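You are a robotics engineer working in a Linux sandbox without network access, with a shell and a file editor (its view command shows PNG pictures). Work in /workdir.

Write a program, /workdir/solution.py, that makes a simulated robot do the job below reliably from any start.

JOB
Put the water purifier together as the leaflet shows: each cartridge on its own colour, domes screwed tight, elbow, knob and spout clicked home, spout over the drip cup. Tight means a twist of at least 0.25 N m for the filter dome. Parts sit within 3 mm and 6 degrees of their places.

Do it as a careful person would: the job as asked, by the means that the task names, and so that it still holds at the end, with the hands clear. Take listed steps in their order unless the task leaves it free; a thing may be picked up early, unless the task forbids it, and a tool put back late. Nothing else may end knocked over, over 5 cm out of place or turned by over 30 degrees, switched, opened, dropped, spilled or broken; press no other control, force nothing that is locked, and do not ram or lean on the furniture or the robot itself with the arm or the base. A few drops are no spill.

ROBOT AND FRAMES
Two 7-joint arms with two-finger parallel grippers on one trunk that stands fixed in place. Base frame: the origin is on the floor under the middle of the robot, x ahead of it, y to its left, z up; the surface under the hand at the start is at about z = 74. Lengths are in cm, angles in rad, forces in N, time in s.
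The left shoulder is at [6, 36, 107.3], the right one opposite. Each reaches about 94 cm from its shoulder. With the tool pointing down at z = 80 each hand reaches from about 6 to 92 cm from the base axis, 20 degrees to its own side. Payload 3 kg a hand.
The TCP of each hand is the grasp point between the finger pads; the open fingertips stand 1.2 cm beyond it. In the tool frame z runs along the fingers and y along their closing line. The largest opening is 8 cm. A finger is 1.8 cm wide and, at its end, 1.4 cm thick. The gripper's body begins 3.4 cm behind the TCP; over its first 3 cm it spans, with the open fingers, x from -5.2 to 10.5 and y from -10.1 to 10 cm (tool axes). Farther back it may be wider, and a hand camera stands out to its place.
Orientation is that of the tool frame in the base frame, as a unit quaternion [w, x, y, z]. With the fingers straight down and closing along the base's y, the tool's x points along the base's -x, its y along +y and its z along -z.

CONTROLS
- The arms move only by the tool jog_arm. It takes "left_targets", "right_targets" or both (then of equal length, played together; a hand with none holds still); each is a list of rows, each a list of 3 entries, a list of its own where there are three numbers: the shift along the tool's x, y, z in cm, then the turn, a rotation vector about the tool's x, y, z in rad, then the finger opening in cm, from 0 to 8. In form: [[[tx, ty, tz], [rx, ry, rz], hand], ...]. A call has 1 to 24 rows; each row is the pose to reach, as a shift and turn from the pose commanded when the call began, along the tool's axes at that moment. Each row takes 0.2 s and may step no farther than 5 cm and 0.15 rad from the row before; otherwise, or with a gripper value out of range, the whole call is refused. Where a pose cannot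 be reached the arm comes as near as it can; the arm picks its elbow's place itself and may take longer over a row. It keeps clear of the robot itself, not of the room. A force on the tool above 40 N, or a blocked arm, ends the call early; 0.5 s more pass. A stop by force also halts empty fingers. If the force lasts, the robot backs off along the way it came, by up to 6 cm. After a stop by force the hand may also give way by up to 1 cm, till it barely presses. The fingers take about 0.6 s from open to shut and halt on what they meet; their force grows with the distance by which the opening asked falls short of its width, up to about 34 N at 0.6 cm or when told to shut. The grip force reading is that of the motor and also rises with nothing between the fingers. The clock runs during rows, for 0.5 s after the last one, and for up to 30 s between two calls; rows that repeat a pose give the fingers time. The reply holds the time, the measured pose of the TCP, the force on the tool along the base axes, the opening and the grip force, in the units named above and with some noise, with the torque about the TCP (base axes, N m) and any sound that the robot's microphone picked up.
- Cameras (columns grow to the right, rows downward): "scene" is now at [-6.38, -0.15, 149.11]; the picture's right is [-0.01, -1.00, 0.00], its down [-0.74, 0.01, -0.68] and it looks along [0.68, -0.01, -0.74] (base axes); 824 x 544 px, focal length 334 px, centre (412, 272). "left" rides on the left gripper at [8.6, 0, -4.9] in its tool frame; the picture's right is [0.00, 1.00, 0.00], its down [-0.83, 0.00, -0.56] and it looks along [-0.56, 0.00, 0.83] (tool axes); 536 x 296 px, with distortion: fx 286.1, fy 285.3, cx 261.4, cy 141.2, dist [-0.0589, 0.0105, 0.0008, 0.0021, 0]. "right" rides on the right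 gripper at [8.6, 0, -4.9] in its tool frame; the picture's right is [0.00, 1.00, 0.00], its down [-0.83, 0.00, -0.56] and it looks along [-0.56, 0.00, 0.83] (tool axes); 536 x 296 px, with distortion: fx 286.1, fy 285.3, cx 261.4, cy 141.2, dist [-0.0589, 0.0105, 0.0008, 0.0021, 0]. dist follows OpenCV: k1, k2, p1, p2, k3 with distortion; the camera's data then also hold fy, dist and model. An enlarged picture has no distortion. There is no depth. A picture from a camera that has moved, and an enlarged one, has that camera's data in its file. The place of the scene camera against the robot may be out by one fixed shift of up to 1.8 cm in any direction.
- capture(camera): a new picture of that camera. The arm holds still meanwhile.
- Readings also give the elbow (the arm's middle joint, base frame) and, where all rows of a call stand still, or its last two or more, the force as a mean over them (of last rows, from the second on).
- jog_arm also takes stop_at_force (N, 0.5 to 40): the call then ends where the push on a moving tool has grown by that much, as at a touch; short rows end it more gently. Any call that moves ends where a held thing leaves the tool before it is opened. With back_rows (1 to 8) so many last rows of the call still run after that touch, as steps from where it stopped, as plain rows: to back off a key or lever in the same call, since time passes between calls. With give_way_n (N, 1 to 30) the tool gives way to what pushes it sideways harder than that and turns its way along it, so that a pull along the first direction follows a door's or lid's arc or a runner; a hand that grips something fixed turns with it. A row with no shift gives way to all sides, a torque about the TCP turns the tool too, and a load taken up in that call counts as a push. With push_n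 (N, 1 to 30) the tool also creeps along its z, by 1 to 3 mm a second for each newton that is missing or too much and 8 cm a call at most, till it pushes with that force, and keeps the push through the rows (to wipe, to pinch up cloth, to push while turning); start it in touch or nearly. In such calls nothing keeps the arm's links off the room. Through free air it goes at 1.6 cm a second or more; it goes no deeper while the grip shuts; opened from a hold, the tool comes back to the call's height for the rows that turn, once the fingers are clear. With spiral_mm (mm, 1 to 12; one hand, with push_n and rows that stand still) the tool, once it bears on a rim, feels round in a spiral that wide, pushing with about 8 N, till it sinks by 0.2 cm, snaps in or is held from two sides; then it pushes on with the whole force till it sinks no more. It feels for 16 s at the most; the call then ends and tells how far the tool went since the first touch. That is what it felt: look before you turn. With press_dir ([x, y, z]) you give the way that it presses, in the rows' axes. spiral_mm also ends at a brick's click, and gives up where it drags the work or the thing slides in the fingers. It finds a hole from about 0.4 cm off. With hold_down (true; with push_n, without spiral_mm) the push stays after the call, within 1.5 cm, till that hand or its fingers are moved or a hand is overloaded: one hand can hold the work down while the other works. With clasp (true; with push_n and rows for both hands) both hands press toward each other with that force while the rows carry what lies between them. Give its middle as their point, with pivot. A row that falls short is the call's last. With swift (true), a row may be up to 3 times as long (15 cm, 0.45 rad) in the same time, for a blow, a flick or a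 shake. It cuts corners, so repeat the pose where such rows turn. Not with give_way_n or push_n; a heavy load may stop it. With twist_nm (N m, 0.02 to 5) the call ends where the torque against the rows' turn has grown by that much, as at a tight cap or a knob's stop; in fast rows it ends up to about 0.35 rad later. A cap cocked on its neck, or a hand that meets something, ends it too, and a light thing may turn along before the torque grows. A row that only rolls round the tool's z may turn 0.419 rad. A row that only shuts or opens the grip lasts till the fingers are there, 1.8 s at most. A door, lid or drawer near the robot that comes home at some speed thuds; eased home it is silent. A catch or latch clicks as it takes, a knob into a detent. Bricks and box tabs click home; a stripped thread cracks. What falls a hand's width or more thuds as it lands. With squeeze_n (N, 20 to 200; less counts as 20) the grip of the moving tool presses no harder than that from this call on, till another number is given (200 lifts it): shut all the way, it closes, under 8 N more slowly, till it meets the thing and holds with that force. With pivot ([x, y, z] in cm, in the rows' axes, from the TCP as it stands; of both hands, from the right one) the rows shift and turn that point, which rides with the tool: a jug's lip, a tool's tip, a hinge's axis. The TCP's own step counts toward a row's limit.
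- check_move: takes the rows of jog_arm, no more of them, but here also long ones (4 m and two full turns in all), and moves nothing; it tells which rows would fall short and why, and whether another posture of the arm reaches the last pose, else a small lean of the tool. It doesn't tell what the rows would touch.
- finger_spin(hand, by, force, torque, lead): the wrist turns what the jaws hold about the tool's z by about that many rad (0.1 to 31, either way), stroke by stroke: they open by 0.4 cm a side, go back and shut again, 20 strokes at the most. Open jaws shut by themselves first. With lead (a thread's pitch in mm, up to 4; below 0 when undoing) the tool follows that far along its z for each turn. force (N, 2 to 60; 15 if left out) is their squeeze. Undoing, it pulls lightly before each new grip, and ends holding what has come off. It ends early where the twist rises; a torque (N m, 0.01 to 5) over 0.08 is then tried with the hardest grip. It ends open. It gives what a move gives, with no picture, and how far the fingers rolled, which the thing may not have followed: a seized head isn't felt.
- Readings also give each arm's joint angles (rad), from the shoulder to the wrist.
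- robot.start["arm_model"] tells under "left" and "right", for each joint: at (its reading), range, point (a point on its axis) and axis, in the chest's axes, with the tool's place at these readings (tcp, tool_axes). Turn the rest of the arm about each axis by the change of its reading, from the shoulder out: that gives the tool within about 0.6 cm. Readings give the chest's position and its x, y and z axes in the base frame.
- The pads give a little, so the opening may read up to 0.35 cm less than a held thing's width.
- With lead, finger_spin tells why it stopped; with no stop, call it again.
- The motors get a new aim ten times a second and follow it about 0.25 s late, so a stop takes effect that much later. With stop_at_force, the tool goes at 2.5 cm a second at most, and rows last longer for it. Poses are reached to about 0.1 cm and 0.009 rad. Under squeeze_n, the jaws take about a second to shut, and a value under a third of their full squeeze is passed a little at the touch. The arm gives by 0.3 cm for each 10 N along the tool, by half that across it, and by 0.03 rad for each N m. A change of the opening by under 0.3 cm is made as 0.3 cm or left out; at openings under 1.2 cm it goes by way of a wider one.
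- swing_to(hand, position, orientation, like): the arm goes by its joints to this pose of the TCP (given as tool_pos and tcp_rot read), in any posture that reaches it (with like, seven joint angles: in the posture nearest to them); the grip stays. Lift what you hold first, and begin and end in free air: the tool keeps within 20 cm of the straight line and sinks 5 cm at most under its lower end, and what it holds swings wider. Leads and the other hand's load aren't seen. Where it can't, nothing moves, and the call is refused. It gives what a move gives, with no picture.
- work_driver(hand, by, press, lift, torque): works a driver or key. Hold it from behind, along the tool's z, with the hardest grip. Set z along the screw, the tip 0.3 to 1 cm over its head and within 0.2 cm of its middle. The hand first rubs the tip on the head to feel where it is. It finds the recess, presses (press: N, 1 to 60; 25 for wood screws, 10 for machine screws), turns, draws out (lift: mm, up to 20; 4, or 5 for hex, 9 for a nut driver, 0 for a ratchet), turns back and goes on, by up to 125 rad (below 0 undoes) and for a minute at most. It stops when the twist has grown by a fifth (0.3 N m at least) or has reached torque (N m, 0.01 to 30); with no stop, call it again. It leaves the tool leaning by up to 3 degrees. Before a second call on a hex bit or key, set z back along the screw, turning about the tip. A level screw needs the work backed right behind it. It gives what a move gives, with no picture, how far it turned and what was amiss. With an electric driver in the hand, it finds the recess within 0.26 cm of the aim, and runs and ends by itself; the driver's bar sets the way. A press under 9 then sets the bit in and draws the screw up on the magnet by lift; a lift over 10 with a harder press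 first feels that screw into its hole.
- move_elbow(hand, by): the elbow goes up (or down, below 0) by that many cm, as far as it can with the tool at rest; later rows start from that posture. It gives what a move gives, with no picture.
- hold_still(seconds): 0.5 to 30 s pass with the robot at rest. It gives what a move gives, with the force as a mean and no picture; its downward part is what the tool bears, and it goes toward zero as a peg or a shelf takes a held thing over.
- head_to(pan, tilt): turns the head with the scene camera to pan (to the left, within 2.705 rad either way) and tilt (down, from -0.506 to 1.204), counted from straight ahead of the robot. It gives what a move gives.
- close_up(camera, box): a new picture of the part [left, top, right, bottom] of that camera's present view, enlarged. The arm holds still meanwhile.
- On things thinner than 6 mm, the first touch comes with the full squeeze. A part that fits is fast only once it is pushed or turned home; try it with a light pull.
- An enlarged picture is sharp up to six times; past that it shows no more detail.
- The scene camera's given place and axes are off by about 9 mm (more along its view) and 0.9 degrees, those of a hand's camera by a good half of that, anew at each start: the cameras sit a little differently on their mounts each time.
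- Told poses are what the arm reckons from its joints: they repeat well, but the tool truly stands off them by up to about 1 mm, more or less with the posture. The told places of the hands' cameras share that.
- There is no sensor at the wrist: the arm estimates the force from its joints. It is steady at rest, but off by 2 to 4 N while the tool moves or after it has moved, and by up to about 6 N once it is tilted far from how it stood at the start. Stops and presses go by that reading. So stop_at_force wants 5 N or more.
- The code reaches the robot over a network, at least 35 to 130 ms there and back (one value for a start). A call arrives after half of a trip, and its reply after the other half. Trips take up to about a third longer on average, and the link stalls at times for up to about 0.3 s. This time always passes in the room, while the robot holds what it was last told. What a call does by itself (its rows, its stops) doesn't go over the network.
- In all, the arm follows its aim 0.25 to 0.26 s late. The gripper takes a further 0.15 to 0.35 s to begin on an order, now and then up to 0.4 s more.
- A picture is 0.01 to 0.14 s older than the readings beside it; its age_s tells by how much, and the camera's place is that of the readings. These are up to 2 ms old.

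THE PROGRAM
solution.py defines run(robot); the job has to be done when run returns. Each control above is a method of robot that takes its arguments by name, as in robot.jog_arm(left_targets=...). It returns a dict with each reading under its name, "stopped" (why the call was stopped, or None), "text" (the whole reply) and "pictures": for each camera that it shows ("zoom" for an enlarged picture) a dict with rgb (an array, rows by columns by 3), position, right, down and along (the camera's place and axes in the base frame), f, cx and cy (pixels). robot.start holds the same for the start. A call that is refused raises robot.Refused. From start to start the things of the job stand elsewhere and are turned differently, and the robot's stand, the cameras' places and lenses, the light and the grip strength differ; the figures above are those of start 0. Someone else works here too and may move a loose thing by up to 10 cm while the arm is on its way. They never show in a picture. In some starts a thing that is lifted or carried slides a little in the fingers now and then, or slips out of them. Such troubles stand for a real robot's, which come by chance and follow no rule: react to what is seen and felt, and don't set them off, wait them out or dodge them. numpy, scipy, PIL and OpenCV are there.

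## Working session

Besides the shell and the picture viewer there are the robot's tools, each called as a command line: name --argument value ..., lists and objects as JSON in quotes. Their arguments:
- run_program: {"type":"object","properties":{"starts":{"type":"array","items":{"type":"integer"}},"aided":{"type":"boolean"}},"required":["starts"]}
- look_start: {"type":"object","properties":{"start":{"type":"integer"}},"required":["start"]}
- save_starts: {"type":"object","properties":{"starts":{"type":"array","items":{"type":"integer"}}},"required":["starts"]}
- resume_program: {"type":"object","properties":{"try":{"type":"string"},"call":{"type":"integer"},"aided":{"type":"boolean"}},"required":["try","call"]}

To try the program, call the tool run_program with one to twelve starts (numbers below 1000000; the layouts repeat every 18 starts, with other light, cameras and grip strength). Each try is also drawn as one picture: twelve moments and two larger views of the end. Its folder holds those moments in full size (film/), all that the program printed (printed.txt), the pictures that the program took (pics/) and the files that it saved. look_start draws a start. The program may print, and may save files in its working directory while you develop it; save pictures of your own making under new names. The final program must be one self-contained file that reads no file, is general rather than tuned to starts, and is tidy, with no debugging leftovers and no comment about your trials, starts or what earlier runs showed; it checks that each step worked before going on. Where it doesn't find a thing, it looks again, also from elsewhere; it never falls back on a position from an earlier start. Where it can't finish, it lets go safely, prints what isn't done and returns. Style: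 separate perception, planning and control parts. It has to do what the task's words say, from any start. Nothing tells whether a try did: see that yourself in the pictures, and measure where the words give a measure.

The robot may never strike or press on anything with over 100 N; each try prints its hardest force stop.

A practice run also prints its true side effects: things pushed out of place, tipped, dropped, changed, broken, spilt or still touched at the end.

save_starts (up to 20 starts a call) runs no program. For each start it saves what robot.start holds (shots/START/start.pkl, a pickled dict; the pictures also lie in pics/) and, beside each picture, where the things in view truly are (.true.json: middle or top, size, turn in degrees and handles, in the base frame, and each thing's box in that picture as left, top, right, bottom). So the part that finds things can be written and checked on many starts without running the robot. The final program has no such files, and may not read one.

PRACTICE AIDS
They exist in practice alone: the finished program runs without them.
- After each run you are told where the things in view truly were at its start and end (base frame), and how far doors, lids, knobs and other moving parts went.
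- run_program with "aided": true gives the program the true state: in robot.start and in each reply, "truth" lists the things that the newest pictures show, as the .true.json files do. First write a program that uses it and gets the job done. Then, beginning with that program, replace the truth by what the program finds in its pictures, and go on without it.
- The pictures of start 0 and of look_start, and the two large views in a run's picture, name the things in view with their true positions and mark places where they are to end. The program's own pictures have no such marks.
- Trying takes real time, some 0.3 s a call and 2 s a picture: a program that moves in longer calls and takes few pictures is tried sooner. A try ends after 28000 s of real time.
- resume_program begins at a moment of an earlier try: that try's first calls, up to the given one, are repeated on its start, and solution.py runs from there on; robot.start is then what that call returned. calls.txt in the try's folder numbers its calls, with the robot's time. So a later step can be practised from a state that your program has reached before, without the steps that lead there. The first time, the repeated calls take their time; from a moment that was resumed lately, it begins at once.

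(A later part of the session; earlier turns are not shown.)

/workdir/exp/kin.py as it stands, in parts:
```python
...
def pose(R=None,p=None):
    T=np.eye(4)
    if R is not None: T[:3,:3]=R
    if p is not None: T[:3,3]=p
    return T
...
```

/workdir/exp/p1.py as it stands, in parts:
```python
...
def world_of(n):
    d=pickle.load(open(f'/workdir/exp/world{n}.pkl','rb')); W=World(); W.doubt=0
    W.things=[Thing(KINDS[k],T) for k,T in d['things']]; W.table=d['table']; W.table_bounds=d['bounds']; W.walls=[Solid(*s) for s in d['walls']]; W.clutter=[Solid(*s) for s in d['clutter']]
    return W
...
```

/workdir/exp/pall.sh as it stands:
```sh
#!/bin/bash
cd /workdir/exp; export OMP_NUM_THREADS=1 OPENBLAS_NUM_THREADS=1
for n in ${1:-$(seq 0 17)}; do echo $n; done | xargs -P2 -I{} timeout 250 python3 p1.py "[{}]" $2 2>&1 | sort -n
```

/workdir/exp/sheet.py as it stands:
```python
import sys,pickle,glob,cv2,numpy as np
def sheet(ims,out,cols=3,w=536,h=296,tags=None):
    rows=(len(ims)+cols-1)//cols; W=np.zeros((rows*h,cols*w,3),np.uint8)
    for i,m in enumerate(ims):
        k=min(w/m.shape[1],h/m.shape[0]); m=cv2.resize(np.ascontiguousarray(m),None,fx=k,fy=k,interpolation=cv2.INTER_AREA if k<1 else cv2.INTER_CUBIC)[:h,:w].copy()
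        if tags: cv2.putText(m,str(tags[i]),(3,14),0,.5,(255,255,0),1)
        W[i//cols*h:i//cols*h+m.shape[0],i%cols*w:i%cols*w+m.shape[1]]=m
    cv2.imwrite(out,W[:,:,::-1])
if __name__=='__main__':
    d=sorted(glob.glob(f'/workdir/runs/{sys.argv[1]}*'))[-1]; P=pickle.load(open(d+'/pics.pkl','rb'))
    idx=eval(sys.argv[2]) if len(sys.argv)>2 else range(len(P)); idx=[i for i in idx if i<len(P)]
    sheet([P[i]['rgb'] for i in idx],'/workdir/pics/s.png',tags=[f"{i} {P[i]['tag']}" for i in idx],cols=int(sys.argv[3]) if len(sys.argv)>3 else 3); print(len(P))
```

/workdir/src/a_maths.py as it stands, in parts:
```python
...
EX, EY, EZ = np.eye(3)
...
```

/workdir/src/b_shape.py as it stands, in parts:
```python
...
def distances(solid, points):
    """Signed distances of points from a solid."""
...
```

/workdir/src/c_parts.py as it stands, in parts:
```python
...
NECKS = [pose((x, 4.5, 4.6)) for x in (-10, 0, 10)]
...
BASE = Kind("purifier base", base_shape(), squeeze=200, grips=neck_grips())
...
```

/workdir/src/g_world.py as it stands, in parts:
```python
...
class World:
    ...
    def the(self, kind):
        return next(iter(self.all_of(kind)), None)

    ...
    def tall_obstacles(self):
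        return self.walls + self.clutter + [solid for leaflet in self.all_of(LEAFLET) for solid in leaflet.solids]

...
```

```bash
cd /workdir && (nohup exp/pall.sh > /tmp/pall.txt 2>&1 &) ; cp -r src exp/old/src_ctx7; grep -h "^ *[0-9]* seat" runs/026*/log.txt runs/027*/log.txt | cut -c1-150 | head -50; grep -h "finge" runs/026*/log.txt | cut -c1-400 | head -4; cat exp/dev.py exp/data.py | head -40
```

```text
 206 seat #52 purifier base 0.21 sh0.35 sn0.96 e0088739 [62.02, -27.59, 77.1] tilt 0 moved [0.01, 0.01, -0.0, -0.0, 0.0, -0.02]
 244 seat #62 purifier base 0.22 sh0.40 sn0.93 e0987639 [62.01, -27.58, 77.1] tilt 0 moved [-0.02, 0.01, 0.0, 0.0, -0.0, 0.03]
 282 seat #72 purifier base 0.24 sh0.41 sn0.94 e9988839 [61.98, -27.57, 77.1] tilt 0 moved [-0.03, 0.0, -0.0, -0.0, 0.0, 0.03]
 325 seat #82 purifier base 0.19 sh0.25 sn0.91 e0887039 [61.99, -27.53, 77.1] tilt 0 moved [0.01, 0.04, -0.0, -0.0, -0.0, 0.02]
 365 seat #92 purifier base 0.32 sh0.39 sn0.92 e0997869 [62.0, -27.55, 77.1] tilt 0 moved [0.02, -0.02, -0.0, 0.0, -0.0, 0.03]
 409 seat #102 purifier base 0.34 sh0.49 sn0.87 e9677859 [62.0, -27.57, 77.1] tilt 0 moved [-0.01, -0.01, -0.0, 0.0, -0.0, 0.01]
 453 seat #112 purifier base 0.51 sh0.53 sn0.85 e9968599 [62.0, -27.58, 77.1] tilt 0 moved [-0.0, -0.02, -0.0, -0.0, -0.0, -0.01]
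 517 seat #122 purifier base 0.37 sh0.55 sn0.91 e7088969 [61.97, -27.54, 77.1] tilt 0 moved [-0.02, 0.04, 0.0, 0.0, -0.0, -0.02]
 592 seat #132 purifier base 0.25 sh0.36 sn0.92 e8009949 [61.97, -27.51, 77.1] tilt 0 moved [-0.0, 0.03, -0.0, 0.0, -0.0, 0.01]
 666 seat #142 purifier base 0.25 sh0.23 sn0.93 e0998079 [62.02, -27.57, 77.1] tilt 0 moved [0.05, -0.06, -0.0, -0.0, -0.0, 0.03]
 681 seat #144 purifier base 0.22 sh0.21 sn0.99 e0998059 [62.01, -27.54, 77.1] tilt 0 moved [-0.01, 0.03, -0.0, -0.0, -0.0, 0.03]
 990 seat #154 purifier base 0.30 sh0.26 sn0.94 e0999969 [62.0, -27.49, 77.1] tilt 0 moved [-0.01, 0.05, -0.0, 0.0, -0.0, 0.01]
1004 seat #156 purifier base 0.30 sh0.28 sn0.96 e0998969 [62.01, -27.44, 77.1] tilt 0 moved [0.01, 0.05, -0.0, 0.0, -0.0, 0.01]
 185 seat #48 purifier base 0.19 sh0.30 sn0.93 e0776039 [60.23, -23.54, 77.1] tilt 0 moved [-0.09, 0.16, 0.0, 0.0, -0.0, 0.04]
 222 seat #58 purifier base 0.26 sh0.36 sn0.66 e0876669 [60.27, -23.49, 77.1] tilt 0 moved [0.04, 0.06, 0.0, 0.0, -0.0, 0.01]
 265 seat #68 purifier base 0.25 sh0.40 sn0.74 e8658849 [60.32, -23.42, 77.1] tilt 0 moved [0.05, 0.06, 0.0, -0.0, -0.0, 0.08]
 312 seat #78 purifier base 0.22 sh0.26 sn0.82 e0879049 [60.12, -23.45, 77.1] tilt 0 moved [-0.2, -0.03, 0.0, 0.0, -0.0, 0.06]
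 363 seat #88 purifier base 0.32 sh0.38 sn0.89 e0897079 [60.16, -23.48, 77.1] tilt 0 moved [0.04, -0.03, 0.0, 0.0, -0.0, 0.09]
 420 seat #98 purifier base 0.41 sh0.47 sn0.84 e9896879 [60.18, -23.48, 77.1] tilt 0 moved [0.02, 0.0, 0.0, 0.0, -0.0, 0.11]
 476 seat #108 purifier base 0.25 sh0.26 sn0.90 e0998069 [60.14, -23.48, 77.1] tilt 0 moved [-0.04, -0.0, 0.0, 0.0, -0.0, 0.06]
 538 seat #118 purifier base 0.45 sh0.47 sn0.87 e8899989 [60.14, -23.46, 77.1] tilt 0 moved [-0.0, 0.02, 0.0, 0.0, 0.0, 0.06]
 706 seat #144 purifier base 0.26 sh0.26 sn0.95 e0098879 [60.18, -23.53, 77.1] tilt 0 moved [0.05, -0.07, 0.0, 0.0, -0.0, 0.02]
 834 seat #162 purifier base 0.25 sh0.21 sn0.91 e0999069 [60.19, -23.5, 77.1] tilt 0 moved [0.01, 0.04, 0.0, 0.0, -0.0, 0.07]
 845 seat #164 purifier base 0.23 sh0.20 sn1.00 e0999059 [60.19, -23.48, 77.1] tilt 0 moved [-0.0, 0.01, 0.0, 0.0, 0.0, 0.01]
1252 seat #190 purifier base 0.34 sh0.26 sn0.94 e0999999 [60.1, -23.42, 77.1] tilt 0 moved [-0.09, 0.07, 0.0, 0.0, -0.0, 0.12]
1264 seat #192 purifier base 0.30 sh0.23 sn0.96 e9999079 [60.1, -23.42, 77.1] tilt 0 moved [-0.0, -0.0, 0.0, 0.0, 0.0, 0.06]
  51 seat #9 purifier base 0.35 sh0.45 sn0.93 e7547889 [60.32, -23.69, 77.1] tilt 0 moved [-0.0, 0.02, 0.0, -0.0, 0.0, -0.0]
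 197 seat #36 block 0.49 sh0.81 sn0.72 e9897769 [67.64, 0.34, 75.09] tilt 0 moved [0.03, 0.12, -0.0, -0.0, -0.0, -0.01]
 203 seat #38 block 0.51 sh0.89 sn0.74 e9676679 [67.61, 0.22, 75.09] tilt 0 moved [-0.03, -0.12, 0.0, -0.0, 0.0, -0.0]
 252 seat #47 purifier base 0.31 sh0.41 sn0.81 e5308889 [60.38, -23.48, 77.1] tilt 0 moved [0.07, 0.21, 0.0, -0.0, -0.0, 0.05]
 860     finge r  {'by': 24.0, 'force': 20.0, 'torque': 0.4, 'lead': 3.0} [65.9, -17.24, 88.55] F [0.1, -0.4, 1.3] w 6.8 fingers rolled: 18.85 strokes: 7
 951     finge r  {'by': 24.0, 'force': 20.0, 'torque': 0.4, 'lead': 3.0} [65.88, -17.35, 88.45] F [0.6, -0.6, 1.2] w 6.67 fingers rolled: 3.63 strokes: 4 stopped: the twist at the wrist rose to the torque asked for
1209     finge r  {'by': 24.0, 'force': 20.0, 'torque': 0.4, 'lead': 3.0} [66.43, -27.21, 88.82] F [0.9, -1.2, 0.5] w 6.77 fingers rolled: 18.675 strokes: 7
1320     finge r  {'by': 24.0, 'force': 20.0, 'torque': 0.4, 'lead': 3.0} [66.42, -27.23, 88.72] F [1.0, -1.8, 0.8] w 6.86 fingers rolled: 3.334 strokes: 4 stopped: the twist at the wrist rose to the torque asked for
"""loads src/*.py into one namespace"""
import glob,pickle,os,sys,time
for _f in sorted(glob.glob('/workdir/src/*.py')):
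    exec(compile(open(_f).read(),_f,'exec'),globals())
np.set_printoptions(precision=3,suppress=True,linewidth=170)
sys.path.insert(0,'/workdir/exp')
from sheet import sheet
def rundir(n): return sorted(glob.glob(f'/workdir/runs/{int(n):03d}_*'))[-1]
def pics_of(n): return pickle.load(open(rundir(n)+'/pics.pkl','rb'))
from dev import *
def dataset(n):
    "layout n (0..17): scene picture, tiles, hand pictures, truth list"
    d=glob.glob(f'/workdir/runs/01[34]_start{n+18}')[0]; P=pickle.load(open(d+'/pics.pkl','rb')); T={}
    import json
    al=[t for p in P for t in (p['truth'] or [])]
    for c in ['scene','left','right']: al+=json.load(open(f'/workdir/shots/{n}/pics/000_{c}.true.json'))['things']
    for t in al:
        if not any(k[0]==t['name'] and norm(np.subtract(k[1],t['centre']))<1.5 for k in T): T[(t['name'],tuple(t['centre']))]=t
    return P[0],[p for p in P if p['tag']=='tile'],{p['cam']:p for p in P if p['tag']=='hand'},list(T.values())
def shrink(p,k):
    m=cv2.resize(p['rgb'],None,fx=k,fy=k,interpolation=cv2.INTER_AREA); return dict(p,rgb=m,f=p['f']*k,cx=p['cx']*k,cy=p['cy']*k)
def draw(view,items,k=1,box=None,col=(0,255,0)):
    m=np.clip(view.rgb.astype(float)*200/np.percentile(view.rgb,98),0,255).astype(np.uint8); o=np.zeros(2)
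    if box is not None:
        x0,y0,x1,y1=[int(max(0,b)) for b in box]; m=m[y0:y1,x0:x1]; o=np.array([x0,y0])
    m=cv2.resize(m,None,fx=k,fy=k,interpolation=cv2.INTER_CUBIC)
    for sh,T in items:
        e=sh.outline(apply(inverse(T),view.eye)); uv,d=view.project(apply(T,e[:,:3]))
        for u in uv[(d>1)&(np.abs(uv)<9000).all(1)]: cv2.circle(m,tuple(np.round(((u-o+.5)*k-.5)*4).astype(int)),3,col,-1,cv2.LINE_AA,2)
    return m
_S=pickle.load(open('/workdir/shots/0/start.pkl','rb'))
ARMS={h:Arm(_S['arm_model'][h],pose((0,0,107.3)),EY*(-1 if h=='left' else 1)) for h in HANDS}
def body_of(p,cam):
    out=[]
    for h in HANDS:
        if h==cam: out+=finger_solids(p['tool'][h],p['width'][h])
        elif 'q' in p: out+=ARMS[h].body(p['q'][h],p['width'][h])
    return out
```

```bash
cd /workdir/exp && export OMP_NUM_THREADS=1 OPENBLAS_NUM_THREADS=1 && cat > t1.py <<'E'
from p1 import *
for n in range(18):
    W=world_of(n); b=W.the(BASE)
    P=np.array([(b.pose@k)[:3,3]+14*EZ for k in NECKS])
    print(n,[round(float(min(distances(s,p) for s in W.tall_obstacles())),1) for p in P], b.pose[:2,3].round(), round(np.degrees(np.arctan2(b.pose[1,0],b.pose[0,0]))))
E
python3 t1.py
```

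```text
0 [17.2, 17.3, 17.5] [73. -6.] -80
1 [17.7, 17.6, 17.4] [ 52. -32.] -102
2 [21.7, 21.3, 21.0] [ 67. -19.] -94
3 [22.7, 23.4, 24.0] [ 56. -10.] -85
4 [20.6, 21.2, 21.7] [ 63. -27.] -99
5 [21.7, 21.0, 20.3] [ 57. -22.] -85
6 [22.6, 20.2, 17.8] [ 62. -28.] -87
7 [22.5, 22.1, 21.7] [ 57. -23.] -96
8 [18.8, 18.2, 17.7] [73.  4.] -76
9 [21.7, 22.2, 22.7] [65. -1.] -83
10 [19.0, 19.5, 20.1] [ 60. -19.] -90
11 [21.1, 21.0, 20.9] [ 73. -22.] -100
12 [22.6, 22.0, 21.3] [60. -3.] -75
13 [18.8, 18.9, 19.0] [ 50. -35.] -104
14 [20.7, 19.9, 19.1] [ 60. -24.] -92
15 [18.7, 19.7, 20.7] [ 58. -25.] -96
16 [22.8, 23.3, 23.8] [ 65. -16.] -88
17 [21.8, 21.0, 20.2] [ 69. -21.] -93
```

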